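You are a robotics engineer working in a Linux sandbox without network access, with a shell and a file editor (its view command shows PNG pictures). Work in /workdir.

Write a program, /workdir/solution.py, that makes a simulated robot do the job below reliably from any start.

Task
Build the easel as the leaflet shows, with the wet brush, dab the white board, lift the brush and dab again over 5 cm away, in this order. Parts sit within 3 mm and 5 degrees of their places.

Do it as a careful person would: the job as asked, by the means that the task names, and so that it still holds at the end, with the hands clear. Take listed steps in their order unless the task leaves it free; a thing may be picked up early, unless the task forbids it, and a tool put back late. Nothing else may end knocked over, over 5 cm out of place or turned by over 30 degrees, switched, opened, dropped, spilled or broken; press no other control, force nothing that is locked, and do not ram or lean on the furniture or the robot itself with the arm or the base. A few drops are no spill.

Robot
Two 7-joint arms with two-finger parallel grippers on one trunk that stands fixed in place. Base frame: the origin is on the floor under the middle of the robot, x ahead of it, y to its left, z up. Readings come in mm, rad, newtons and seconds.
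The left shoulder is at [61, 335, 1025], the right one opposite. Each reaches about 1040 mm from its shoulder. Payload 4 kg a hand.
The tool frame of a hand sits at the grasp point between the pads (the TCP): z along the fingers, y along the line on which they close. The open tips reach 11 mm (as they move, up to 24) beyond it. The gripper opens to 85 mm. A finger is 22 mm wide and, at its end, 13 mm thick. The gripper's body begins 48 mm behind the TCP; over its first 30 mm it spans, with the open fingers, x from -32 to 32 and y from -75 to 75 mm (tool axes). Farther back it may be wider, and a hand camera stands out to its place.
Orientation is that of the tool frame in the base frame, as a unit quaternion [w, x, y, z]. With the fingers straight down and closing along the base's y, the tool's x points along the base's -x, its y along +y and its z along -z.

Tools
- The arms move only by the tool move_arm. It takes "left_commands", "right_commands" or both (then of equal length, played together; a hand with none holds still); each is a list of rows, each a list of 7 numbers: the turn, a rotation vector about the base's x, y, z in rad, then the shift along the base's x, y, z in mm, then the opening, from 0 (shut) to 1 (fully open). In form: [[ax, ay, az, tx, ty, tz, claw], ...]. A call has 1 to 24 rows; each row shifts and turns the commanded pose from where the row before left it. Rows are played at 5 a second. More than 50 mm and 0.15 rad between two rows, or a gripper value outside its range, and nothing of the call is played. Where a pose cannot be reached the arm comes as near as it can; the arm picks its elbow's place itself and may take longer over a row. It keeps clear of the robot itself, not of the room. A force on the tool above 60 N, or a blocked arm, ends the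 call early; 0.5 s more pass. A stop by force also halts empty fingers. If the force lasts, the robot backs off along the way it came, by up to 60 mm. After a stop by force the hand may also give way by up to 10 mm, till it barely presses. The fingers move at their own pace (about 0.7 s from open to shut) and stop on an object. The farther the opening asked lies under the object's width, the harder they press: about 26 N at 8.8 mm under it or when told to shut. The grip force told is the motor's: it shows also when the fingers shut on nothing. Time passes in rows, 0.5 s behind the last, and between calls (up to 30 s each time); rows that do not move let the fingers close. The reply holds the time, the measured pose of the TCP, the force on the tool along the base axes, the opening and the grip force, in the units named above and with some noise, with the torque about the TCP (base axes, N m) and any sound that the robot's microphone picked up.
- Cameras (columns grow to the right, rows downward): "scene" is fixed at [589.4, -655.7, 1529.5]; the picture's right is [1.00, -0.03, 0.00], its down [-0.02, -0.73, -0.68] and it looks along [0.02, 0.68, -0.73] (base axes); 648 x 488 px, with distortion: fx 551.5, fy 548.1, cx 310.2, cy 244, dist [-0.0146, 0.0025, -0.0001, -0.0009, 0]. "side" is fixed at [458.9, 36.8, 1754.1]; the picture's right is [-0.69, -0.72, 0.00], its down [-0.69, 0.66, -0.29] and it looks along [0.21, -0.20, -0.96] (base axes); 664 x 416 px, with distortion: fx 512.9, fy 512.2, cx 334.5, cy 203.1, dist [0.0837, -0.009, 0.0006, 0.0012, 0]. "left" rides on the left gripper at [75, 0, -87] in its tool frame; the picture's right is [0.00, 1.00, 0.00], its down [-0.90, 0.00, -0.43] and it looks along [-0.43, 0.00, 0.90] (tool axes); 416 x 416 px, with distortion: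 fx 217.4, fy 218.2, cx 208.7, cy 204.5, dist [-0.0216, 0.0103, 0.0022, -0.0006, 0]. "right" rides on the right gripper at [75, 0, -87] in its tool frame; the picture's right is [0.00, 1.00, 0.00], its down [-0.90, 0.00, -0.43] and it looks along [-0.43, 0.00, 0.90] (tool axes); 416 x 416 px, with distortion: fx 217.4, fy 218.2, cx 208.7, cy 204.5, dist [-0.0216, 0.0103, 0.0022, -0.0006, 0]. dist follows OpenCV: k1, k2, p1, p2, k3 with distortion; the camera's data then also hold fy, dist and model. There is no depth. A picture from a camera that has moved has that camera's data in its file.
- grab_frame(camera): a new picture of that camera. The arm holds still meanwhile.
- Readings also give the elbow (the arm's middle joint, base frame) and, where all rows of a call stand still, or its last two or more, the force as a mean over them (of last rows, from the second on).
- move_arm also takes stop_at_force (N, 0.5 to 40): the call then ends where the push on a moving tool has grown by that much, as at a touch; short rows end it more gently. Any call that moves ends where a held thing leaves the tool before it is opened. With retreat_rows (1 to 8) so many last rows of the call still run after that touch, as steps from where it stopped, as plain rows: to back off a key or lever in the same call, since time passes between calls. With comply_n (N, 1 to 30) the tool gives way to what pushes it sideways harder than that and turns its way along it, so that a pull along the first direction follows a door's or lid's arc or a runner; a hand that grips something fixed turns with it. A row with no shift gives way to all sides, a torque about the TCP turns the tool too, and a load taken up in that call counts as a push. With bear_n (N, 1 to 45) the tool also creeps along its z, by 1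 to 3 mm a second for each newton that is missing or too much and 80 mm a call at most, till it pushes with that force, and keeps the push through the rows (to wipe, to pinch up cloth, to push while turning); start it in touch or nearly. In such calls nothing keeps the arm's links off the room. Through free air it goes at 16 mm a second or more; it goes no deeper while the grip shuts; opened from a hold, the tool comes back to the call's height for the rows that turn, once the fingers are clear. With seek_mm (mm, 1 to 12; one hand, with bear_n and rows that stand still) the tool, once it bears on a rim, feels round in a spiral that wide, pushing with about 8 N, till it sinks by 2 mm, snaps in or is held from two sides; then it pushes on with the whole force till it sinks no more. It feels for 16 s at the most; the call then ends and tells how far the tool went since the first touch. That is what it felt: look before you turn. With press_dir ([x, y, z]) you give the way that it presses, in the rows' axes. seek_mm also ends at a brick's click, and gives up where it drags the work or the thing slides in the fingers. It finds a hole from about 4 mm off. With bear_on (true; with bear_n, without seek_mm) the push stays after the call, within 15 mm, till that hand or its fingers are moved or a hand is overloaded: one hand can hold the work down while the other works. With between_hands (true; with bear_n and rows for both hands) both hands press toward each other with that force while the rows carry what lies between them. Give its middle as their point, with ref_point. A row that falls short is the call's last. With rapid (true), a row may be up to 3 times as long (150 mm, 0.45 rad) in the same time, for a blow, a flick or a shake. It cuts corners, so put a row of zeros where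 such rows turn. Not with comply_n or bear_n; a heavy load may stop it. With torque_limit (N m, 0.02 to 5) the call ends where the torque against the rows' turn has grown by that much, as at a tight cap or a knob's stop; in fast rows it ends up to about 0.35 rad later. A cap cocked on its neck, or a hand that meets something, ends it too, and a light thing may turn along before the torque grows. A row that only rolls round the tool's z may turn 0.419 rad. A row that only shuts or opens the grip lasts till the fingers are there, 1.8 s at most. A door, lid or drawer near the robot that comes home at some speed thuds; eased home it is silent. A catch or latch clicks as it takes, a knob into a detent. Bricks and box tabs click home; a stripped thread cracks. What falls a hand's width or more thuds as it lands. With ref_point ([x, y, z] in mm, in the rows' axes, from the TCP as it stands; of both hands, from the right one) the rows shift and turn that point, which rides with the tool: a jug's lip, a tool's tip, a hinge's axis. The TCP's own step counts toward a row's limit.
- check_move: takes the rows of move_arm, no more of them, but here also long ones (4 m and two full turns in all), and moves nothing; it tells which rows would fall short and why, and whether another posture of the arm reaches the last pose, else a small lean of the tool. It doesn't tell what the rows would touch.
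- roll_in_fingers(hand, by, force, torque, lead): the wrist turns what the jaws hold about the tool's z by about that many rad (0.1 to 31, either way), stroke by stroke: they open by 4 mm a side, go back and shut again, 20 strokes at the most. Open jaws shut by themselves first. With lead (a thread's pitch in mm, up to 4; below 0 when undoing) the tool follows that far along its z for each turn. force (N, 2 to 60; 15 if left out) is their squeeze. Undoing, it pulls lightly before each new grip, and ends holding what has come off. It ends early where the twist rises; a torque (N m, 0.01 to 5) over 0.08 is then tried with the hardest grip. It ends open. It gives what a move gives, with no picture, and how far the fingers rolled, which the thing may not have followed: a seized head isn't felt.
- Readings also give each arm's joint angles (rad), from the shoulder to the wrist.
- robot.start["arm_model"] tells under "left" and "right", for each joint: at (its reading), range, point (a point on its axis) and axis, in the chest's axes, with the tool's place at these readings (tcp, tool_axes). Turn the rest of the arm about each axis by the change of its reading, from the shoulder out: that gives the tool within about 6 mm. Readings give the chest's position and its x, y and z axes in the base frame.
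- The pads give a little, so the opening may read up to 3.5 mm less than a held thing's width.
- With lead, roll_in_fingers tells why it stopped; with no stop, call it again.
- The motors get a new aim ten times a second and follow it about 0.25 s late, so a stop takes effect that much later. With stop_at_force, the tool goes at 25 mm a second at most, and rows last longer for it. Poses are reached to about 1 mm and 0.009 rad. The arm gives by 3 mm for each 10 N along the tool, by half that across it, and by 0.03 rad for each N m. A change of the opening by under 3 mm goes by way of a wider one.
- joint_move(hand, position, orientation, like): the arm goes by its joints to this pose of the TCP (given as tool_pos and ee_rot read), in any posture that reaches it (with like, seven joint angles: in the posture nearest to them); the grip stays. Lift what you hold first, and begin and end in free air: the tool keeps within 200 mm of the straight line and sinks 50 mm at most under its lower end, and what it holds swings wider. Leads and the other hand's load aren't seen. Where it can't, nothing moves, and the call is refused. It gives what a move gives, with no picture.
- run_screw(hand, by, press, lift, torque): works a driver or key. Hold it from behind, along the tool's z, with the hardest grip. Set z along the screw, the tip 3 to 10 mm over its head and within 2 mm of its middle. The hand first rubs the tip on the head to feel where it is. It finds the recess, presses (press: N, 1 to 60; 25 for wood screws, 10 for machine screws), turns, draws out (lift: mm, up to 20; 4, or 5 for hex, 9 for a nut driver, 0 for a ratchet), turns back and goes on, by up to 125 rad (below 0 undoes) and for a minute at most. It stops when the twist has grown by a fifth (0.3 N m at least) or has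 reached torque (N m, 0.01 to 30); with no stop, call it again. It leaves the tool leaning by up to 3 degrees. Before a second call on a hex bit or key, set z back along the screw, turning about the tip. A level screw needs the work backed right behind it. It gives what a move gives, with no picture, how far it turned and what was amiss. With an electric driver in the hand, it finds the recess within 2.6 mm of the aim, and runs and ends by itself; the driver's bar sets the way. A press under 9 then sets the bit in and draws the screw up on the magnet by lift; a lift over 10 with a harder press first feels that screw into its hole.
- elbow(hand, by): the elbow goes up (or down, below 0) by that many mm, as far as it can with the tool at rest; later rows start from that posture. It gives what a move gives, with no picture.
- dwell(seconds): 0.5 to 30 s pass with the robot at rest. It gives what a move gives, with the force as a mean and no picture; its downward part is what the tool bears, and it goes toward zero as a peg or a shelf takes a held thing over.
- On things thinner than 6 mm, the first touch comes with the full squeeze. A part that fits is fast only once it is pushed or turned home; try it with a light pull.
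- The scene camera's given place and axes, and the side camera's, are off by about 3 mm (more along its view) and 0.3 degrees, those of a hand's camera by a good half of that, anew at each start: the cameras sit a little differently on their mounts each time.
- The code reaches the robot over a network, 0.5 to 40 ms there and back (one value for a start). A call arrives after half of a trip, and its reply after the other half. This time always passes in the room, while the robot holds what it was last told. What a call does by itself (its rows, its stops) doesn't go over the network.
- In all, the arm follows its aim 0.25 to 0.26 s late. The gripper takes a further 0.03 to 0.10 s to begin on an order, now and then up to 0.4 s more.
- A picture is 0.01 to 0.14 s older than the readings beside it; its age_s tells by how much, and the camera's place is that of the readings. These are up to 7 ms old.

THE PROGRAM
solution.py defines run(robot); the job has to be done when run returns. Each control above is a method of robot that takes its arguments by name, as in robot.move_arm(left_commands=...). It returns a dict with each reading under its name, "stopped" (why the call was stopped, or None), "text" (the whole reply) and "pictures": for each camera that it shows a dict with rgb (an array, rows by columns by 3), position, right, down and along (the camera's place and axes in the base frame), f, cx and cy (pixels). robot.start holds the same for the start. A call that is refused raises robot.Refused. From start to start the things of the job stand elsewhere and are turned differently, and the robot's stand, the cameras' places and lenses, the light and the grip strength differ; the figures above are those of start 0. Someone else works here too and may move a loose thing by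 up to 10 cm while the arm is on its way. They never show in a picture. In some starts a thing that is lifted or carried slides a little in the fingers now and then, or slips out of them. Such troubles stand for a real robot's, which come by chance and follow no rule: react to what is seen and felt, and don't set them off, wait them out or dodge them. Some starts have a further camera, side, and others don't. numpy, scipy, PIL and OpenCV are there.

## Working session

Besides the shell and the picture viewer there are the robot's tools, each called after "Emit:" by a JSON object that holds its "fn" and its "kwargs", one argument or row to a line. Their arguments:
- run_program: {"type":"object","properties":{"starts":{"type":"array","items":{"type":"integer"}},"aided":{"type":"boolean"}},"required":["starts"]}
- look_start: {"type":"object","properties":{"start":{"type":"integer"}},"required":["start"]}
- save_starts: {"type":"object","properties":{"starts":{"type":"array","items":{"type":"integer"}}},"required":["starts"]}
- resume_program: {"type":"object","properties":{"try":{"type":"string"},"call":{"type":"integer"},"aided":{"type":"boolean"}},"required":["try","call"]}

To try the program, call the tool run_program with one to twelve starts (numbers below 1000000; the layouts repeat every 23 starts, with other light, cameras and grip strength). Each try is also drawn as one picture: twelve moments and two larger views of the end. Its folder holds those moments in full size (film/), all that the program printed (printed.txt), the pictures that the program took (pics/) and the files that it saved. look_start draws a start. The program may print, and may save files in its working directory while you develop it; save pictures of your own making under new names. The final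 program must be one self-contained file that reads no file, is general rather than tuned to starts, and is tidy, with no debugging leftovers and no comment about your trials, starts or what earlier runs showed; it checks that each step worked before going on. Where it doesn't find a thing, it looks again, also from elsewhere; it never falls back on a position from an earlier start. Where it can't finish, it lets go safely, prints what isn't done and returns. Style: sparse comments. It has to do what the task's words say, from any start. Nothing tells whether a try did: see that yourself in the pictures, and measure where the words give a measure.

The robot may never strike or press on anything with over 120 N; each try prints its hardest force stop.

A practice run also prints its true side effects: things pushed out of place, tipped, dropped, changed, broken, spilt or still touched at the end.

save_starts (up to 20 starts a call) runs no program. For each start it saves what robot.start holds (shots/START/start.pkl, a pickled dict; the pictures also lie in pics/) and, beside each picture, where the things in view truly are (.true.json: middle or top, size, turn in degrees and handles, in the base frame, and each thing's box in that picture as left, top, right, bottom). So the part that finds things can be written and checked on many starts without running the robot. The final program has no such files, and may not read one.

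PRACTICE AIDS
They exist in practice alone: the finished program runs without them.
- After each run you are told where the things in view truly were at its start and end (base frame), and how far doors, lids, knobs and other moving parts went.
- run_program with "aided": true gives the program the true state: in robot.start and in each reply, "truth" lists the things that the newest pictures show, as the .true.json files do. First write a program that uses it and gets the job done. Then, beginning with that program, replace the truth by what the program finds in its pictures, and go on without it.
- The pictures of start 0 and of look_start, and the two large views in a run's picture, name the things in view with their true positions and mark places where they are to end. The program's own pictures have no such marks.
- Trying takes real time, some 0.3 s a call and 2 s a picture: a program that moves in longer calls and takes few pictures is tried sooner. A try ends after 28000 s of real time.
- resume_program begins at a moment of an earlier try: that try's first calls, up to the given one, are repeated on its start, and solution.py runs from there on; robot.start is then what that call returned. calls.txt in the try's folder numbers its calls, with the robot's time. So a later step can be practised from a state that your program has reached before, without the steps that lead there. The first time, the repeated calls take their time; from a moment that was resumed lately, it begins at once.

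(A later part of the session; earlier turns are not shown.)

```bash
cd /workdir; cat src/d_arm.py src/e_drive.py
```

```text
# ---------------------------------------------------------------- arms

LENS = pose((75, 0, -87), np.array([[0, 1, 0], [-0.9026, 0, -0.4305], [-0.4305, 0, 0.9026]]).T)
BACK = shift(0, 0, -60)
LINK, TRUNK_FRONT, TRUNK_TOP = 56.0, 130.0, 1100.0
WAYS_OUT = unit([(0, 0, 1), (-0.6, 0, 1), (-1, 0, 0.6), (-1, 0, 0), (1, 0, 0), (1, 0, 1)]
                + [(x, y, z) for y in (-1, 1) for x, z in ((0, 0), (0, 1), (-1, 1), (1, 0.3))])
HALF_WAYS = np.array([(1, 0, 0, 0, 0, 0, 0), (0, 1, 1, 1, 1, 1, 1), (1, 1, 1, 1, 0, 0, 0), (0, 0, 0, 0, 1, 1, 1)])
WRIST_BALLS = np.array([[0, 0, -66, 23], [0, 20, -86, 29], [0, -20, -86, 29], [0, 0, -118, 41],
                        [0, 0, -155, 41], [0, 0, -195, 41], [0, 0, -235, 43], [0, 0, -275, 47],
                        [-44, 10, -92, 17], [-44, -10, -92, 17], [-44, 0, -114, 21],
                        [50, 0, -117, 13], [82, 0, -101, 24],
                        [60, 0, -158, 26], [60, 26, -158, 26], [60, -26, -158, 26]], float)


def hand_balls(width):
    """The gripper as balls (x, y, z, radius) in the tool frame; the first twelve are the pads."""
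    half, tip = width / 2, tip_reach(width)
    pads = [[x, half + 7, tip - z, 7] for z in (6.5, 18, 30) for x in (-5, 5)]
    links = [[-4, half + 23, tip - 49, 11], [4, half + 23, tip - 49, 11], [0, half / 2 + 46, tip / 2 - 47, 10], [-7, half + 9, tip - 46, 10], [7, half + 9, tip - 46, 10],
             [-9, half / 2 + 11, -46, 11], [9, half / 2 + 11, -46, 11],
             [0, 69, -44, 12], [0, 67, -64, 12], [0, 63, -84, 14]]
    both = [[x, s * y, z, r] for x, y, z, r in pads + links for s in (1, -1)]
    return np.vstack([both, WRIST_BALLS])


class Chain:
    """Kinematics of one arm, for many postures at once."""

    def __init__(self, start, side):
        model = start["arm_model"][side]
        chest = pose(start["chest position"], np.array(start["chest axes"]).T)
        self.zero = np.array(model["at"])
        self.low, self.high = np.array(model["range"]).T
        self.points = apply(chest, model["point"])
        self.axes = unit(np.array(model["axis"]) @ chest[:3, :3].T)
        self.tool = chest @ pose(model["tcp"], Rotation.from_matrix(np.array(model["tool_axes"]).T).as_matrix())
        self.twists = np.zeros((7, 4, 4))
        for twist, axis, point in zip(self.twists, self.axes, self.points):
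            twist[:3, :3], twist[:3, 3] = np.cross(np.eye(3), axis), np.cross(point, axis)
        self.shoulder = self.points[1]

    def forward(self, q):
        angle = (q - self.zero)[..., None, None]
        T = np.eye(4) + np.sin(angle) * self.twists + (1 - np.cos(angle)) * (self.twists @ self.twists)
        for i in range(1, 7):
            T[..., i, :, :] = T[..., i - 1, :, :] @ T[..., i, :, :]
        points = (T[..., :3, :3] @ self.points[..., None])[..., 0] + T[..., :3, 3]
        axes = (T[..., :3, :3] @ self.axes[..., None])[..., 0]
        return T[..., 6, :, :] @ self.tool, points, axes

    def jacobian(self, q):
        T, points, axes = self.forward(q)
        J = np.concatenate([axes, np.cross(axes, T[..., None, :3, 3] - points) / 300], -1)
        return T, np.swapaxes(J, -1, -2)

    def step(self, q, goal, pull=0.0, damping=1e-4):
        T, J = self.jacobian(q)
        error = gap(T, goal) / (1, 1, 1, 300, 300, 300)
        pull = (pull + np.zeros_like(q))[..., None]
        Jt = np.swapaxes(J, -1, -2)
        move = (pull + Jt @ np.linalg.solve(J @ Jt + damping * np.eye(6), error[..., None] - J @ pull))[..., 0]
        move *= np.minimum(1, 0.5 / (np.abs(move).max(-1, keepdims=True) + 1e-9))
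        return np.clip(q + move, self.low, self.high), np.linalg.norm(error, axis=-1)

    def room(self, q):
        return np.minimum(q - self.low, self.high - q)

    def strain(self, q):
        """Zero for an easy posture; grows near joint limits, singularities and with a low elbow."""
        room = self.room(q)
        J = self.jacobian(q)[1]
        weakest = np.linalg.svd(J, compute_uv=False)[..., -1]
        elbow = self.forward(q)[1][..., 3, 2] - self.shoulder[2]
        return (np.sum(np.maximum(0, 1 - room / 0.5) ** 2, -1) * 3
                + np.maximum(0, 1 - weakest / 0.25) ** 2 * 3 + np.maximum(0, 1 - elbow / 200) ** 2
                + 1.5 * ramp(q[..., 1], 0.2, -0.1))

    def solve(self, goals, near=None):
        """An elbow-up posture for each goal and its strain, infinite where there is none."""
        goals = np.array(goals)[:, None]
        seeds = [[0, 0.8, 0, 1.2, a, b, c] for a, b in ((0, 0.9), (0, -0.7), (1.3, 1), (-1.3, 1)) for c in (-1.7, 1.7)]
        q = np.tile(seeds if near is None else seeds + [near], (len(goals), 1, 1))
        for i in range(36):
            cramp = np.sign(q - (self.low + self.high) / 2) * np.maximum(0, 0.4 - self.room(q))
            pull = -0.3 * (q * (0, 0, 1, 0, 0.05, 0, 0) + cramp)
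            q, error = self.step(q, goals, pull * (i < 30), 1e-2 if i < 12 else 1e-4)
        cost = np.where(error < 2e-3, self.strain(q) + 0.1 * np.abs(q[..., 4]) + 0.2 * np.abs(q[..., 2]), np.inf)
        if near is not None:
            cost += 0.05 * np.sum((q - near)[..., [0, 2, 4]] ** 2, -1)
        best = cost.argmin(1)
        return q[np.arange(len(q)), best], cost.min(1)

    def advance(self, q, goal):
        """The posture in which the controller reaches a nearby goal, and whether it does."""
        before = q
        for _ in range(3):
            q, error = self.step(q, goal)
        cornered = self.room(q) < np.minimum(self.room(before) - 1e-3, 0.08)
        return q, (error < 3e-3) & ~cornered.any(-1) & (np.abs(q - before).max(-1) < 0.45)

    def follow(self, q, path):
        """Postures that the controller passes on a path, or None if it would fall short."""
        postures = []
        for goal in path:
            q, reached = self.advance(q, goal)
            if not reached:
                return None
            postures.append(q)
        return np.array(postures)

    def fan(self, q):
        """Postures along each way out, once with the tool kept level and once with it free to tilt."""
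        ways = np.tile(np.c_[0 * WAYS_OUT, WAYS_OUT * 20 / 300], (2, 1))[..., None]
        weights = np.repeat([[1, 1, 1, 1, 1, 1], [0.03, 0.03, 0.03, 1, 1, 1]], len(WAYS_OUT), 0)[..., None]
        postures = [np.tile(q, (len(ways), 1))]
        for _ in range(12):
            J = self.jacobian(postures[-1])[1] * weights
            Jt = np.swapaxes(J, -1, -2)
            postures.append(postures[-1] + (Jt @ np.linalg.solve(J @ Jt + 2e-3 * np.eye(6), ways))[..., 0])
        return np.array(postures[1:])

    def balls(self, q, hand):
        T, points, _ = self.forward(q)
        links = [points[..., a, :] + (points[..., b, :] - points[..., a, :]) * t
                 for a, b, ts in ((1, 3, (0.3, 0.5, 0.7, 0.85)), (3, 5, np.linspace(0, 1, 7))) for t in ts]
        centres = np.concatenate([hand[:, :3] @ np.swapaxes(T[..., :3, :3], -1, -2) + T[..., None, :3, 3],
                                  np.stack(links, -2)], -2)
        return centres, np.r_[hand[:, 3], np.full(len(links), LINK)]


class Arm:
    def __init__(self, robot, side, world):
        self.robot, self.side, self.world = robot, side, world
        self.chain = Chain(robot.start, side)
        self.other = self.load = None
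        self.opening = 85.0
        self.read(robot.start)
        self.aim = self.T

    def read(self, reply):
        get = lambda name: reply[f"{self.side}_{name}"]
        self.T = pose(get("tool_pos"), Rotation.from_quat(np.roll(get("ee_rot"), -1)).as_matrix())
        self.q, self.force, self.width = np.array(get("joint angles")), np.array(get("force")), get("gripper_width")
        if self.load:
            self.load.T = self.T @ self.load.grip

    def call(self, name, **arguments):
        reply = getattr(self.robot, name)(**arguments)
        self.read(reply)
        self.other.read(reply)
        self.aim = self.T
        for arm in (self, self.other):
            if arm.load and arm.width < 1.5:
                raise Slipped(arm, arm.unload())
        return reply

    def rows(self, path):
        poses = np.array([self.aim] + list(path))
        return np.c_[gap(poses[:-1], poses[1:]), np.full(len(path), self.opening / 85)].tolist()

    def play(self, path, settle=1, **options):
        """Run through the poses; returns why the arm stopped early, if it did."""
        rows = self.rows(list(path) + [path[-1]] * settle)
        for i in range(0, len(rows), 24):
            reply = self.call("move_arm", **{f"{self.side}_commands": rows[i:i + 24]}, **options)
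            if reply["stopped"]:
                return reply["stopped"]
            if i + 24 < len(path) and distance(self.T, path[i + 23])[0] > 25:
                return None
        # A small miss is mostly the motors' scatter, so only part of it is made up for.
        miss = gap(path[-1], self.T)
        if np.linalg.norm(miss[3:]) < 1.6 and np.linalg.norm(miss[:3]) < 0.02 and "bear_n" not in options:
            self.aim = shift(-0.6 * miss[3:]) @ self.T
        return None

    def move(self, goal, step=20.0, **options):
        return self.play(line(self.aim, goal, step), **options)

    def set_opening(self, width):
        self.opening = width
        self.play([self.aim], settle=0)

    def take_up(self, thing, grip):
        """Note that the shut fingers hold the thing; they have drawn it into their middle plane."""
        self.load, thing.holder = thing, self
        thing.grip = shift((apply(inv(self.T), thing.T[:3, 3]) - grip[:3, 3]) * (1, 0, 1)) @ grip
        thing.T = self.T @ thing.grip

    def unload(self):
        thing, self.load = self.load, None
        thing.holder = thing.grip = None
        return thing

    def body(self):
        centres, radii = self.chain.balls(self.q, hand_balls(self.width))
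        return apply(self.T @ inv(self.chain.forward(self.q)[0]), centres), radii

    def balls(self, q=None):
        hand = hand_balls(self.width if self.load else self.opening)
        if self.load:
            balls = self.load.shape.balls
            hand = np.vstack([hand, np.c_[apply(self.load.grip, balls[:, :3]), balls[:, 3]]])
        return self.chain.balls(self.q if q is None else q, hand)

    def clearance(self, q):
        """The least distance from the arm to the room, the trunk and the other arm, for each posture."""
        centres, radii = self.balls(q)
        room = self.world.clearance(centres)
        trunk = np.maximum(centres[..., 0] - TRUNK_FRONT, centres[..., 2] - TRUNK_TOP)
        room = np.minimum(room, np.where(radii < LINK, trunk, np.inf))
        theirs, sizes = self.other.balls()
        apart = (cdist(centres.reshape(-1, 3), theirs) - sizes).min(-1).reshape(room.shape)
        return (np.minimum(room, apart - 15) - radii).min(-1)

    def passable(self, q, stops, width, thing, at=None, ignore=()):
        """The posture after the bare hand has gone straight through the stops, or None if it cannot.

        The thing is taken to be at the pose given, or else out of the way.
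        """
        for start, stop in zip(stops, stops[1:]):
            postures = None if q is None else self.chain.follow(q, line(start, stop, 10))
            if postures is None:
                return None
            centres, radii = self.chain.balls(postures, hand_balls(width))
            room = np.minimum(self.world.clearance(centres, self.world.things, low=True),
                              self.world.nearest(centres, (thing, *ignore)) - 4 * (radii > 15))
            if at is not None:
                room = np.minimum(room, thing.shape.clearance(apply(inv(at), centres)))
            q = postures[-1] if (room - radii).min() > 1 else None
        return q

    def serves(self, q, thing, grip, target):
        """Whether the arm, holding the thing so, can lower it to the target and then draw back."""
        put = target @ inv(grip)
        span = 16 if abs(grip[1, 0]) > 0.9 else 40
        return (self.passable(q, [put, put @ BACK], span, thing, target) is not None
                and self.passable(q, [put, shift(target[:3, 2] * 40) @ put], span - 11, thing) is not None)

    def ways_out(self, T, q, free):
        """Free paths away from a pose, and the postures at their ends."""
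        chain = self.chain
        postures = chain.fan(q)
        paths = chain.forward(postures)[0]
        paths[..., :3, 3] += (T - chain.forward(q)[0])[:3, 3]
        easy = (chain.strain(postures) < chain.strain(q) + 1) & (chain.room(postures) > np.minimum(chain.room(q) - 0.01, 0.15)).all(-1)
        good = np.logical_and.accumulate(free(postures) & easy)
        ends = [(k, i) for k in (1, 3, 6, 11) for i in np.flatnonzero(good[k])]
        return [[]] + [list(paths[:k + 1, i]) for k, i in ends], np.array([q] + [postures[end] for end in ends])

    def effort(self, postures):
        """The length of each path in rows; carrying a thing high up or off the table counts more."""
        poses = self.chain.forward(postures)[0]
        rows = row_counts(poses) + np.abs(np.diff(postures, axis=-2)).max(-1) * 3
        if self.load:
            x, _, z = np.moveaxis((poses @ np.r_[apply(self.load.grip, self.load.shape.centre), 1])[..., :3], -1, 0)
            risk = 3 * ramp(self.world.edge - x, -50, 10) + ramp(z - self.world.table, 120, 400)
            rows *= 1 + (risk[..., 1:] + risk[..., :-1]) / 2
        return rows.sum(-1)

    def routes(self, goal, q_goal, free):
        """Paths to try, best first: the straight one, then ways out of both ends joined by a sweep of the joints."""
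        yield line(self.T, goal, 35, 0.12)
        (ups, starts), (downs, ends) = self.ways_out(self.T, self.q, free), self.ways_out(goal, q_goal, free)
        pairs = lattice(np.arange(len(ups)), np.arange(len(downs))).astype(int)
        for shares, thinning in (([0.5], 1 + len(pairs) // 4000), (HALF_WAYS, 1 + len(pairs) // 500)):
            up, down = np.tile(pairs[::thinning], (len(shares), 1)).T
            qa, qb = starts[up], ends[down]
            middle = qa + (qb - qa) * np.repeat(np.reshape(shares, (len(shares), -1)), len(qa) // len(shares), 0)
            knots = np.stack([0 * qa + self.q, qa, (qa + middle) / 2, middle, (middle + qb) / 2, qb, 0 * qb + q_goal], 1)
            order = np.argsort(self.effort(knots))
            for batch in np.array_split(order, 1 + len(order) // 50):
                for knot in (3, 2, 4):
                    batch = batch[free(knots[batch, knot])]
                for i in batch:
                    postures = np.vstack([np.linspace(qa[i], middle[i], 120), np.linspace(middle[i], qb[i], 120)])
                    if free(postures[::8]).all():
                        sweep = self.chain.forward(postures)[0]
                        length = np.cumsum(row_counts(sweep))
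                        picks = np.searchsorted(length, np.linspace(0, length[-1], int(length[-1]) + 2)[1:-1])
                        yield ups[up[i]] + list(sweep[1:][picks]) + downs[down[i]][::-1] + [goal]

    def free_test(self, q_goal, margin, sag):
        """A test for postures on the way; near the two ends it asks for little more room than there is.

        A held thing is given room to sag by that much, should it slide in the fingers.
        """
        def room(q):
            if not sag:
                return self.clearance(q)[..., None]
            T = self.chain.forward(q)[0] @ self.load.grip
            sagged = self.load.shape.balls[::2, :3] @ np.swapaxes(T[..., :3, :3], -1, -2) + T[..., None, :3, 3] - Z * sag
            return np.stack([self.clearance(q), self.world.clearance(sagged, low=True).min(-1) + 14], -1)

        def free(q, slack=0.0):
            away = np.linalg.norm(self.chain.forward(q)[0][..., None, :3, 3] - places, axis=-1)
            need = np.minimum(max(margin, 16), (at_ends + 0.07 * away[..., None]).min(-2))
            return (room(q) >= need - slack * np.abs(need)).all(-1)

        ends = np.array([self.q, q_goal])
        places, at_ends = self.chain.forward(ends)[0][:, :3, 3], np.minimum(0.7 * room(ends), room(ends)) - 0.5
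        return free

    def route(self, goal, q_goal, margin, sag):
        """A free path to the goal and the posture at its end, or None."""
        free, best = self.free_test(q_goal, margin, sag), None
        for path in itertools.islice(self.routes(goal, q_goal, free), 30):
            q = self.chain.follow(self.q, path)
            if q is None or not free(q, 0.25).all() or not free(np.linspace(np.vstack([self.q, q[:-1]]), q, 5)[1:-1], 0.25).all():
                continue
            excess = float(self.chain.strain(q[-1]) - self.chain.strain(q_goal))
            if best is None or excess < best[0]:
                best = excess, path, q[-1]
            if excess < 0.25:
                break
        return best and best[1:]

    def raise_elbow(self):
        q = self.chain.solve([self.T], self.q)[0][0]
        height = self.chain.forward(np.array([self.q, q]))[1][:, 3, 2]
        if height[1] - height[0] > 30 and self.clearance(self.q) > 15:
            self.call("elbow", hand=self.side, by=float(height[1] - height[0]))

    def plan(self, goals, costs, margin, check):
        q, strain = self.chain.solve(goals, self.q)
        total = strain + costs
        fine = (i for i in np.argsort(total)
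                if total[i] < 50 and self.clearance(q[i]) >= margin and (not check or check(i, q[i])))
        for i in itertools.islice(fine, 8):
            found = (self.load and self.route(goals[i], q[i], margin, 33)) or self.route(goals[i], q[i], margin, 0)
            if found and (not check or check(i, found[1])):
                return i, found[0]
        raise NoWay(f"the {self.side} arm finds no way")

    def travel(self, goals, costs=0.0, margin=12, check=None):
        """Go to the easiest of the goals that can be reached (and passes the check); returns its index."""
        costs = costs + np.zeros(len(goals))
        for _ in range(3):
            self.raise_elbow()
            i, path = self.plan(goals, costs, margin, check)
            if self.play(path) or (2 < distance(self.T, goals[i])[0] < 15 and self.move(goals[i], stop_at_force=10)):
                raise Trouble(f"the {self.side} arm met something on its way")
            if distance(self.T, goals[i])[0] < 6:
                return i
            costs[i] += 2
        raise Trouble(f"the {self.side} arm keeps falling short")


def row_counts(poses):
    steps = gap(poses[..., :-1, :, :], poses[..., 1:, :, :])
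    return np.maximum(np.linalg.norm(steps[..., :3], axis=-1) / 0.11, np.linalg.norm(steps[..., 3:], axis=-1) / 32)


def viewpoint(target, reach, azimuth, dip, roll=0.0, above=0.3):
    """The tool pose from which the hand camera sees the target clear of the fingers."""
    along = heading(azimuth, dip)
    right = heading(azimuth - np.pi / 2)
    camera = pose(target - along * reach, np.array([right, np.cross(along, right), along]).T)
    return camera @ turn(Z * roll) @ turn(-X * above) @ inv(LENS)
```

```bash
cd /workdir; cat src/f_world.py src/f_x_slide.py src/g_job.py
```

```text
# ---------------------------------------------------------------- the table

FLAT = np.array([1e-5, 1e-5, 0.2, 15, 15, 1e-3])
IN_SLOT = np.array([0.01, 0.06, 0.01, 0.7, 1.5, 0.3])
IN_HAND = np.array([0.15, 0.004, 0.004, 0.3, 10, 10])
FREE = np.array([0.1, 0.1, 0.1, 8, 8, 8])
CELL = 8.0


def likely_places(group, views, table, centre, span, swing):
    """Poses, best first, at which the first of a rigid group of things would explain the pictures' shades."""
    base = flat(*group[0].T[:2, 3], table, yaw_of(group[0].T))
    probes = [(point, shade, weight / len(points)) for thing in group for points, shade, weight in thing.shape.probes
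              for point in apply(inv(base) @ thing.T, points)]
    pitch, rim = 3.0, 45
    xs, ys = (c + pitch * np.arange(-rim - int(s / pitch), rim + 1 + int(s / pitch)) for c, s in zip(centre, span))
    grid = np.stack(np.meshgrid(xs, ys, [table], indexing="ij"), -1)[:, :, 0]
    shades = [np.dstack([view.shades() * view.free[..., None], view.free]) for view in views]
    maps = {}
    for level in {round(point[2] / 5) for point, _, _ in probes}:
        total = sum(sample(image, view.project(grid + Z * level * 5)) for view, image in zip(views, shades))
        maps[level] = np.moveaxis(cv2.GaussianBlur(total[..., :5] / (total[..., 5:] + 0.3), (0, 0), 0.7), -1, 0).copy()
    yaws = yaw_of(base) + np.arange(-swing, swing, 4) * DEG
    scores = np.zeros((len(yaws), len(xs) - 2 * rim, len(ys) - 2 * rim), np.float32)
    for score, yaw in zip(scores, yaws):
        R = turn(Z * yaw)[:2, :3]
        for point, shade, weight in probes:
            i, j = np.clip(np.round(R @ point / pitch).astype(int), -rim, rim) + rim
            score += weight * maps[round(point[2] / 5)][shade, i:i + score.shape[0], j:j + score.shape[1]]
    best, turns = scores.max(0), scores.argmax(0)
    for _ in range(3):
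        i, j = np.unravel_index(best.argmax(), best.shape)
        if best[i, j] < 0.15 * sum(max(weight, 0) for _, _, weight in probes):
            return
        yield flat(xs[i + rim], ys[j + rim], table, yaws[turns[i, j]]) @ inv(base), best[i, j] / sum(max(weight, 0) for _, _, weight in probes)
        best[max(i - 5, 0):i + 6, max(j - 5, 0):j + 6] = 0


def fallen_poses(thing, views, world):
    """Poses, best first, at which a thing lying about would explain the shades that nothing else explains."""
    shape, random = thing.shape, np.random.default_rng(0)
    inside = random.uniform(shape.corners.min(0), shape.corners.max(0), (400, 3))
    probes = [(inside[shape.clearance(inside) < 0][:50], shape.probes[0][1], 2)] + shape.probes
    points = np.vstack([points for points, _, _ in probes]) - shape.centre
    weights = np.vstack([np.tile(np.eye(5)[shade] * weight / len(points), (len(points), 1)) for points, shade, weight in probes])
    maps = [world.unexplained(view, thing) for view in views]

    def score(R, middles, blurred):
        placed = points @ np.swapaxes(R, 1, 2) + middles[:, None]
        floating = ((shape.corners - shape.centre) @ R[:, 2].T).min(0) + middles[:, 2] - world.table
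        total = sum(np.einsum("pks,ks->p", sample(image, view.project(placed)), weights[:, :4]) for view, image in zip(views, blurred))
        return total / len(views) - np.maximum(floating / 100, -floating / 10)

    spots = lattice(np.arange(world.edge, 980, 6), np.arange(-520, 520, 6), world.table + np.array([3, 20, 40]))
    seen = sum(sample(image[..., probes[0][1]], view.project(spots).reshape(-1, 3, 2)).ravel() for view, image in zip(views, maps))
    odds = np.maximum(seen, 0.01) ** 4
    R = Rotation.random(8000, random_state=0).as_matrix()
    lying = Rotation.from_euler("yz", np.c_[random.choice([-1, 1], 4000) * np.pi / 2, random.uniform(0, 2 * np.pi, 4000)])
    R[::2] = lying.as_matrix()
    middles = random.choice(spots, len(R), p=odds / odds.sum()) - np.einsum("pij,pj->pi", R, random.choice(points[:50], len(R)))
    middles[:, 2] = world.table - ((shape.corners - shape.centre) @ R[:, 2].T).min(0) + 18 * (random.random(len(R)) < 0.2)
    for blur, keep, rounds in ((4, 500, 25), (2, 200, 40), (1, 60, 60)):
        blurred = [cv2.GaussianBlur(image, (0, 0), blur) for image in maps]
        scores = score(R, middles, blurred)
        best = np.argsort(-scores)[:keep]
        R, middles, scores = R[best], middles[best], scores[best]
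        for _ in range(rounds):
            steps = random.normal(size=(keep, 6)) * blur * random.random((keep, 1))
            trial = Rotation.from_rotvec(steps[:, :3] * 0.05).as_matrix() @ R, middles + steps[:, 3:] * 2
            gain = score(*trial, blurred) - scores
            better = gain > 0
            R[better], middles[better], scores[better] = trial[0][better], trial[1][better], (scores + gain)[better]
    found = []
    for i in np.argsort(-scores):
        T = pose(middles[i], R[i]) @ shift(-shape.centre)
        if all(np.abs(apply(T, shape.corners) - apply(other, shape.corners)).max() > 10 for other in found):
            found.append(T)
    return found[:8]


class World:
    """The table with the job's things on it, and the heights of whatever else stands there."""

    def __init__(self, robot):
        self.robot = robot
        self.table, self.edge = 740.0, 480.0
        self.things = []
        self.arms = left, right = [Arm(robot, side, self) for side in ("left", "right")]
        left.other, right.other = right, left
        self.fixed = [name for name in robot.start["pictures"] if name not in ("left", "right")]
        self.cameras = {name: Camera(0.3, 3) for name in self.fixed + ["left", "right"]}
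        self.origin = np.array([380.0, -700.0, 0.0])
        self.size = np.array([100, 176, 36])
        self.heights = np.zeros(self.size[:2])
        self.room = None

    def look(self, name):
        return View(self.robot.grab_frame(camera=name)["pictures"][name], self.cameras[name], self)

    def overview(self):
        return [self.look(name) for name in self.fixed]

    def find(self, group, views, centre=(720, 0), span=(230, 430), enough=0.45, swing=88):
        """Search the pictures for a group of things that stand together; says whether it was found."""
        before = group[0].T
        best = enough, before
        for change, score in likely_places(group, views, self.table, centre, span, swing):
            carry(group, change @ before)
            share = fit([group], views, FLAT, reaches=(5, 4, 3, 3))
            self.debug.append((round(float(score), 2), round(float(share), 2)))
            if share > best[0]:
                best = share, group[0].T
            if share > 0.6:
                break
        carry(group, best[1])
        return best[1] is not before

    def align(self, views):
        """Work out how the fixed cameras sit on their mounts from the things already found."""
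        for view in views:
            view.camera.error = np.zeros(6)
        fit([self.things], views, FLAT / 1e4, [view.camera for view in views], reaches=(14, 10, 7, 5, 3))

    def cells(self):
        axes = [o + CELL * np.arange(n) for o, n in zip(self.origin + Z * (self.table + 4), self.size)]
        return np.stack(np.meshgrid(*axes, indexing="ij"), -1)

    def map_clutter(self, views):
        """Carve away all space through which a camera sees the bare table or a known thing."""
        cells = self.cells()
        full, empty = np.zeros((2,) + cells.shape[:3], bool)
        for view in views:
            h, w = view.free.shape
            rays = view.rays(np.stack(np.meshgrid(np.arange(1, w, 3), np.arange(1, h, 3)), -1))
            known = view.depth(rays.reshape(-1, 3), self.things).reshape(rays.shape[:2]).astype(np.float32)
            known = cv2.resize(cv2.erode(np.minimum(known, 1e4), np.ones((3, 3))), (w, h), interpolation=cv2.INTER_NEAREST)
            bare = cv2.erode(cv2.blur(view.shades()[..., TABLE], (3, 3)), np.ones((3, 3)))
            seen = sample(np.dstack([view.free, bare, known]), view.project(cells).reshape(len(cells), -1, 2))
            free, bare, known = np.moveaxis(seen.reshape(cells.shape), -1, 0)
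            ahead = np.linalg.norm(cells - view.T[:3, 3], axis=-1) < known
            empty |= (free > 0.9) & ahead & ((bare > 0.6) | (known < 9e3))
            full |= (free > 0.9) & ahead
        rows = np.flatnonzero(empty[:, 40:-40, 0].mean(1) > 0.3)
        self.edge = cells[rows[0], 0, 0, 0] - CELL / 2
        heights = np.cumprod(full & ~empty, -1).sum(-1) * CELL
        heights[:rows[0] + 2] = 0
        for thing in self.things:
            heights[thing.shape.clearance(apply(inv(thing.T), cells[:, :, 0])) < 14] = 0
        self.heights = heights * cv2.morphologyEx(np.uint8(heights > 0), cv2.MORPH_OPEN, np.ones((3, 3)))
        self.room = distance_transform_edt(cells[..., 2] - self.table > self.heights[..., None]) * CELL - CELL / 2

    def unexplained(self, view, thing):
        """For each pixel and shade, 1 if it shows that shade with no known cause, -1 if it shows bare table."""
        h, w = view.free.shape
        rays = view.rays(np.stack(np.meshgrid(np.arange(w), np.arange(h)), -1)).reshape(-1, 3)
        cells = self.cells()
        clutter = cells[cells[..., 2] - self.table < self.heights[..., None]]
        taken = np.zeros((h, w), np.uint8)
        for pixel, far in zip(view.project(clutter), np.linalg.norm(clutter - view.T[:3, 3], axis=1)):
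            cv2.circle(taken, tuple(int(x) for x in pixel), int(CELL * view.K[0, 0] / far), 1, -1)
        shades = view.shades()
        known = np.repeat(taken[..., None], 4, -1)
        for other in self.things:
            if other is not thing:
                hit = np.isfinite(view.depth(rays, [other])).reshape(h, w)
                known[..., other.shape.probes[0][1]] |= cv2.dilate(np.uint8(hit), np.ones((5, 5)))
        return (shades[..., :4] * (1 - known) - shades[..., TABLE:]) * view.free[..., None]

    def clearance(self, points, ignore=(), low=False):
        """How far the points are from the table and from what stands on it."""
        room = points[..., 2] - self.table - (0 if low else 15)
        room = np.maximum(room, self.edge - 10 - points[..., 0])
        if self.room is None:
            return np.minimum(room, np.maximum(points[..., 2] - self.table - 230, self.edge + 40 - points[..., 0]))
        return np.minimum(room, self.nearest(points, ignore))

    def nearest(self, points, ignore=()):
        at = (points - self.origin - Z * (self.table + 4)) / CELL
        cell = np.clip(np.round(at).astype(int), 0, self.size - 1)
        room = np.hypot(self.room[tuple(np.moveaxis(cell, -1, 0))], np.linalg.norm(at - cell, axis=-1) * CELL)
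        for thing in self.things:
            if thing not in ignore and not thing.holder:
                local = apply(inv(thing.T), points)
                near = np.linalg.norm(local - thing.shape.centre, axis=-1) < thing.shape.radius + 90
                room[near] = np.minimum(room[near], thing.shape.clearance(local[near]))
        return room


# ---------------------------------------------------------------- sliding the foot

def foot_path(world, foot, keep_off, content):
    """Poses through which the foot can slide to a handy place, facing the robot; one pose if it is at one.

    The built easel is to keep off the points given, each with a distance and a weight;
    a place that is worse than the best by no more than content will do.
    """
    steps = np.array([10.0, 10.0, 10 * DEG])
    start = np.r_[foot.T[:2, 3], yaw_of(foot.T)]
    x, y, yaw = np.meshgrid(*(start[i] + steps[i] * (np.arange(2 * n + 1) - n) for i, n in enumerate((17, 17, 27))), indexing="ij")
    span = np.arange(-280, 281, 4)
    room = world.nearest(lattice(start[0] + span, start[1] + span, world.table + 20), [foot]).reshape(len(span), -1)
    rim = np.vstack([fence(75, 65, 0), box(-75, 75, -65, 65, 0, 0)[::2]]) @ (1, 1j, 0)
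    rim = (x + 1j * y)[..., None] + np.exp(1j * yaw)[..., None] * rim
    free = room[tuple(np.round((part - middle - span[0]) / 4).astype(int)
                      for part, middle in zip((rim.real, rim.imag), start))].min(-1)
    overhang = world.edge - rim.real.min(-1)
    toll = 3 * ramp(free, 45, 0) ** 2 + 30 * ramp(free, 8, -4) + 30 * ramp(overhang, 0, 40) + 3 * ramp(x, 720, 800)
    behind = np.stack([x - 30 * np.sin(yaw), y + 30 * np.cos(yaw)], -1)
    stretch = np.linalg.norm(behind - world.arms[0].chain.shoulder[:2], axis=-1)
    unhandy = (3 * (wrap(yaw + 100 * DEG) / (10 * DEG)) ** 2 + 12 * (np.maximum(stretch - 640, 0) / 40) ** 2
               + 2 * (np.maximum(np.abs(y - 20) - 40, 0) / 30) ** 2 + 4 * toll + 100 * ramp(overhang, -4, 20))
    for point, reach, weight in keep_off:
        unhandy += weight * ramp(np.hypot(x - point[0], y - point[1]), reach, 0.75 * reach)
    lengths = np.linalg.norm(lattice(*[(-1, 0, 1)] * 3), axis=1).reshape(3, 3, 3)
    value = unhandy
    for _ in range(45):
        value = np.minimum(value, grey_erosion(value, structure=-lengths, mode="nearest") + toll)
    nodes = [np.array(x.shape) // 2]
    while unhandy[tuple(nodes[-1])] > value[tuple(nodes[-1])] + content * (len(nodes) == 1) and len(nodes) < 45:
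        near = np.clip(nodes[-1] + lattice(*[(-1, 0, 1)] * 3).astype(int), 0, np.array(x.shape) - 1)
        nodes.append(near[np.argmin(value[tuple(near.T)] + np.where(lengths.ravel() > 0, lengths.ravel(), np.inf))])
    places = start + steps * (nodes - nodes[0])
    places[1:-1] = uniform_filter1d(places, 3, axis=0)[1:-1]
    return np.array([flat(x, y, world.table, yaw) for x, y, yaw in places])


def wall_presses():
    """Tool poses, in the foot's frame, with the shut fingers 6 mm outside a wall: [wall, spot, lean and roll]."""
    tips, presses = hand_balls(0)[:4], []
    for wall, spot, out, aside, roll in lattice(range(4), (-35, 0, 35), (3, 20, 36), (-25, 0, 25), range(4)):
        T = turn(Y * out * DEG) @ turn(X * aside * DEG) @ turn(Z * roll * np.pi / 2) @ turn(Y * np.pi)
        centres = apply(T, tips[:, :3])
        place = np.array([(75, 65)[int(wall) % 2] + 13, spot * (1 if wall < 2 else -1), 11.5])
        place -= (centres[:, 0].min(), centres[:, 1].mean(), centres[:, 2].min())
        presses.append(turn(Z * wall * np.pi / 2) @ shift(place) @ T)
    return np.reshape(presses, (4, 3, -1, 4, 4))


def press_progress(arm, foot, path, presses):
    """For each press, the arm's postures along the path, how many steps it lasts, and its strain."""
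    world, hand = arm.world, hand_balls(0)
    postures, lasts, strain = np.zeros((len(presses), len(path), 7)), np.zeros(len(presses), int), np.zeros(len(presses))
    goals = path[0] @ presses
    wrists = np.linalg.norm(goals[:, :3, 3] - 310 * goals[:, :3, 2] - arm.chain.shoulder, axis=1)
    balls = hand[:, :3] @ np.swapaxes(goals[:, :3, :3], 1, 2) + goals[:, None, :3, 3]
    live = np.flatnonzero((wrists < 735) & ((world.nearest(balls, [foot]) - hand[:, 3]).min(1) > 3))
    if len(live):
        q, cost = arm.chain.solve(goals[live])
        live, q = live[cost < 4], q[cost < 4]
    for k, place in enumerate(path):
        if not len(live):
            break
        q, good = arm.chain.advance(q, place @ presses[live])
        centres, radii = arm.chain.balls(q, hand)
        now = arm.chain.strain(q)
        good &= (now < 4) & ((world.clearance(centres, [foot], low=True) - radii).min(1) > 3)
        live, q = live[good], q[good]
        postures[live, k], lasts[live], strain[live] = q, k, np.maximum(strain[live], now[good])
    return postures, lasts, strain


def strokes(world, foot, path):
    """Ways for the two hands to slide the foot between them, best first: (steps, a press for each arm)."""
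    presses, hand = wall_presses(), hand_balls(0)
    flat_presses, numbers = presses.reshape(-1, 4, 4), np.arange(presses[..., 0, 0].size).reshape(presses.shape[:3])
    runs = [press_progress(arm, foot, path, flat_presses) for arm in world.arms]
    found = []
    for wall, spot in np.ndindex(4, 3):
        sides = []
        for arm, (postures, lasts, strain), own in zip(world.arms, runs, (numbers[wall, spot], numbers[wall - 2, spot])):
            best = [i for i in sorted(own, key=lambda i: strain[i] - lasts[i])[:10] if lasts[i]]
            sides.append([(i, lasts[i], strain[i], *arm.chain.balls(postures[i, :lasts[i] + 1], hand)) for i in best])
        for (i, n, a, these, radii), (j, m, b, those, _) in itertools.product(*sides):
            steps = min(n, m)
            apart = np.linalg.norm(these[:steps + 1, :, None] - those[:steps + 1, None], axis=-1) - radii - radii[:, None]
            steps = int(np.logical_and.accumulate(apart.min((1, 2)) > 26).sum()) - 1
            if steps > 0:
                found.append((steps - 0.4 * (a + b) - 0.4 * (spot != 1), steps, flat_presses[[i, j]]))
    return [(steps, pair) for _, steps, pair in sorted(found, key=lambda stroke: -stroke[0])]

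# ---------------------------------------------------------------- the job

class Job:
    def __init__(self, robot):
        self.world = world = World(robot)
        self.left, self.right = world.arms

        def thing(name, shape, x=0, z=0, way=None):
            return Thing(name, shape, shift(x, 0, world.table + z), way)

        self.foot, self.tray = thing("foot", FOOT), thing("parts tray", TRAY)
        self.cheeks = [thing("cheek", CHEEK, x, 6, CHEEK_WAY) for x in (0, -42)]
        self.bar = thing("cross bar", BAR, 42, 9, BAR_WAY)
        self.block, self.board = thing("board holder", BLOCK), thing("board", BOARD, 0, 6, BOARD_WAY)
        self.rest, self.brush = thing("brush rest", REST), thing("brush", BRUSH, 0, 28, BRUSH_WAY)
        self.easel, self.marks = [self.foot], []
        self.parks = {arm: self.parking(arm) for arm in world.arms}
        self.groups = [self.easel, [self.tray, *self.cheeks, self.bar], [self.block, self.board], [self.rest, self.brush]]

    # ------------------------------------------------------------ looking

    def parking(self, arm):
        """Poses beside the work, and how much the arm would hide from the fixed cameras at each."""
        places = lattice((450, 360, 270), np.sign(arm.chain.shoulder[1]) * np.array([500, 430, 600]), (1060, 1130))
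        poses = np.array([tool(place, -Z, -Y) for place in places])
        centres, radii = arm.balls(arm.chain.solve(poses)[0])
        hidden = np.zeros(len(poses))
        for name in self.world.fixed:
            eye = np.array(self.world.robot.start["pictures"][name]["position"])
            rays = unit(lattice((560, 700, 840), np.linspace(-280, 280, 5), self.world.table + 50) - eye)
            aside = np.linalg.norm(np.cross((centres - eye)[:, :, None], rays), axis=-1)
            hidden += (aside < radii[:, None] + 10).any(1).mean(-1)
        return poses, 6 * hidden + np.linalg.norm(places - places[0], axis=1) / 300

    def park(self, arm):
        poses, costs = self.parks[arm]
        if np.linalg.norm(poses[:, :3, 3] - arm.T[:3, 3], axis=1)[costs < costs.min() + 0.5].min() > 5:
            arm.travel(poses, costs)

    def aim_camera(self, arm, target, reach, azimuth, dip, roll=0):
        """Bring the hand's camera to about there (angles in degrees), unless it is there already."""
        options = lattice((0, 40, 90), (0, 15, -15, 30, -30), (0, 10, -10))
        goals = np.array([viewpoint(target, reach + far, (azimuth + round_) * DEG, (dip + up) * DEG, roll * DEG)
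                          for far, round_, up in options])
        if not (np.abs(gap(goals, arm.T)) < np.repeat([0.08, 20], 3)).all(1).any():
            arm.travel(goals, np.abs(options) @ (0.012, 0.03, 0.03), margin=25)

    def look_from(self, arm, *where):
        self.aim_camera(arm, *where)
        return self.world.look(arm.side)

    def survey(self):
        world = self.world
        for arm in sorted(world.arms, key=lambda arm: -abs(arm.T[1, 3])):
            self.park(arm)
        overview, missing = world.overview(), list(self.groups)
        views = list(overview)
        for spots in (((690, 220, 10), (720, 50, 35)), ((800, 150, 0), (620, 0, 50)), ((760, 330, -15), (800, -60, 25))):
            for arm, side in ((self.left, 1), (self.right, -1)):
                for x, y, azimuth in spots:
                    views.append(self.look_from(arm, np.array([x, side * y, world.table]), 400, -side * azimuth, 62))
                self.park(arm)
            for group in list(missing):
                world.things += group
                if world.find(group, views, enough=0.36, swing=180):
                    missing.remove(group)
                    world.align(overview)
                else:
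                    del world.things[-len(group):]
            if not missing:
                break
        else:
            raise Trouble(f"the {missing[0][0].name} was not found")
        world.map_clutter(views)
        close = self.calibrate()
        fit(self.groups, views + close, FLAT, [world.cameras[name] for name in world.fixed], reaches=(4, 3, 3))
        world.debug.append([round(match(g), 2) for g in self.groups])
        for group in [group for group in self.groups if match(group) < 0.45]:
            if not world.find(group, views + close, swing=180):
                self.search(group, [])
        world.map_clutter(views + close)
        self.find_front(views + close)

    def calibrate(self):
        """Work out how the hand cameras sit on their mounts from pictures all round the foot."""
        world, foot = self.world, self.foot
        cameras = [world.cameras[arm.side] for arm in world.arms]
        for _ in range(3):
            views = []
            for arm, side in ((self.left, 1), (self.right, -1)):
                for azimuth, dip, roll in ((65, 55, 0), (30, 75, 100), (0, 55, 0), (30, 75, -100)):
                    views.append(self.look_from(arm, foot.at(0, 0, FOOT_TOP), 230, -side * azimuth, dip, roll))
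                self.park(arm)
            fit([[foot]], views, FLAT + (0, 0, 0, 0, 0, 3), cameras, reaches=(6, 4, 3, 2, 2, 2))
            if all(found >= 0.4 * expected for found, expected in foot.matches):
                for group in self.groups[1:]:
                    carry(group, shift(Z * (foot.T[2, 3] - world.table)) @ group[0].T)
                world.table = foot.T[2, 3]
                return views
            for camera in cameras:
                camera.error = np.zeros(6)
            self.search(self.easel, world.overview())
        raise Trouble("the foot does not look as it should")

    def label_evidence(self, view):
        """Above zero if the picture shows that the foot's label is where it is thought to be."""
        evidence = 0.0
        for side in (-1, 1):
            middle = apply(self.foot.T, lattice(np.linspace(-22, 22, 23), side * 65.2, (8, 10, 12)))
            beside = apply(self.foot.T, lattice((-55, -48, -41, 41, 48, 55), side * 65.2, (8, 10, 12)))
            shown = [points[view.sees(points, self.world.things)] for points in (middle, beside)]
            if len(shown[0]) > 30 and len(shown[1]) > 5:
                label, wall = (np.mean(sample(view.rgb, view.project(points))) for points in shown)
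                top, bottom, end = view.project(apply(self.foot.T, [(0, side * 65, 18), (0, side * 65, 0), (1, side * 65, 18)]))
                height = abs(np.linalg.det([bottom - top, unit(end - top)]))
                evidence += side * np.clip((label / wall - 0.8) / 0.15, -1, 1) * ramp(height, 3, 8)
                if height > 3: self.world.debug.append((side, round(float(label / wall), 2), round(float(height), 1)))
        return evidence

    def find_front(self, views):
        foot = self.foot
        evidence = sum(self.label_evidence(view) for view in views)
        for arm, side in itertools.product(self.world.arms, (-1, 1)):
            facing = -side * foot.T[:3, 1]
            if abs(evidence) < 1.2 and facing @ unit(foot.T[:3, 3] - arm.chain.shoulder) > -0.1:
                try:
                    view = self.look_from(arm, foot.at(0, side * 65, 9), 230, np.arctan2(facing[1], facing[0]) / DEG, 50)
                    self.park(arm)
                except Trouble:
                    continue
                fit([self.easel], [view], FLAT)
                evidence += self.label_evidence(view)
        self.world.debug.append(evidence)
        if abs(evidence) < 0.3:
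            raise Trouble("the foot's label was not seen")
        if evidence < 0:
            foot.move(foot.T @ turn(Z * np.pi))

    def search(self, group, views):
        """Find a group that is not where it was, from further places if need be."""
        world, was = self.world, group[0].T[:3, 3]
        print("   search", group[0].name)
        views = list(views)
        for azimuth in (10, 45):
            for arm in world.arms:
                if not arm.load:
                    side = np.sign(arm.chain.shoulder[1])
                    views.append(self.look_from(arm, was + Z * 40, 420, -side * azimuth, 62))
                    self.park(arm)
            if world.find(group, views):
                return
        raise Trouble(f"the {group[0].name} was not found again")

    def stayed(self, group, views):
        """Whether the group still stands where it did; either way its pose is brought up to date."""
        before, poses = group[0].T, [thing.T for thing in group]
        share = fit([group], views, FLAT)
        if group[0] in (self.tray, self.block):
            for part in group[1:]:
                self.settle_in_slot(part, views)
            share = fit([group], views, FLAT, reaches=(2, 2))
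        print("   stayed", group[0].name, round(share, 2), np.sum([t.matches for t in group], 1).ravel().round(), xyz(inv(before) @ group[0].T)[:4])
        if share < 0.6:
            views, fitted = views + self.world.overview(), group[0].T
            share = fit([group], views, FLAT, reaches=(3,))
            carry(group, fitted)
            print("   with overview", round(share, 2))
            if not self.world.find(group, views, before[:2, 3], (130, 130), max(share + 0.12, 0.45)) and share < 0.45:
                for thing, T in zip(group, poses):
                    thing.T = T
                self.search(group, views)
        offset, angle = distance(before, group[0].T)
        return offset < 4 and angle < 3 * DEG

    def glance(self):
        """Check by the fixed cameras that nothing has been moved."""
        views = self.world.overview()
        for group in self.groups:
            before = group[0].T
            share = fit([group], views, FLAT, reaches=(3,))
            carry(group, before)
            self.world.debug.append(round(share, 2))
            if share < 0.4 and sum(n for thing in group for _, n in thing.matches) > 80:
                self.world.find(group, views, before[:2, 3], (130, 130), share + 0.2)
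```

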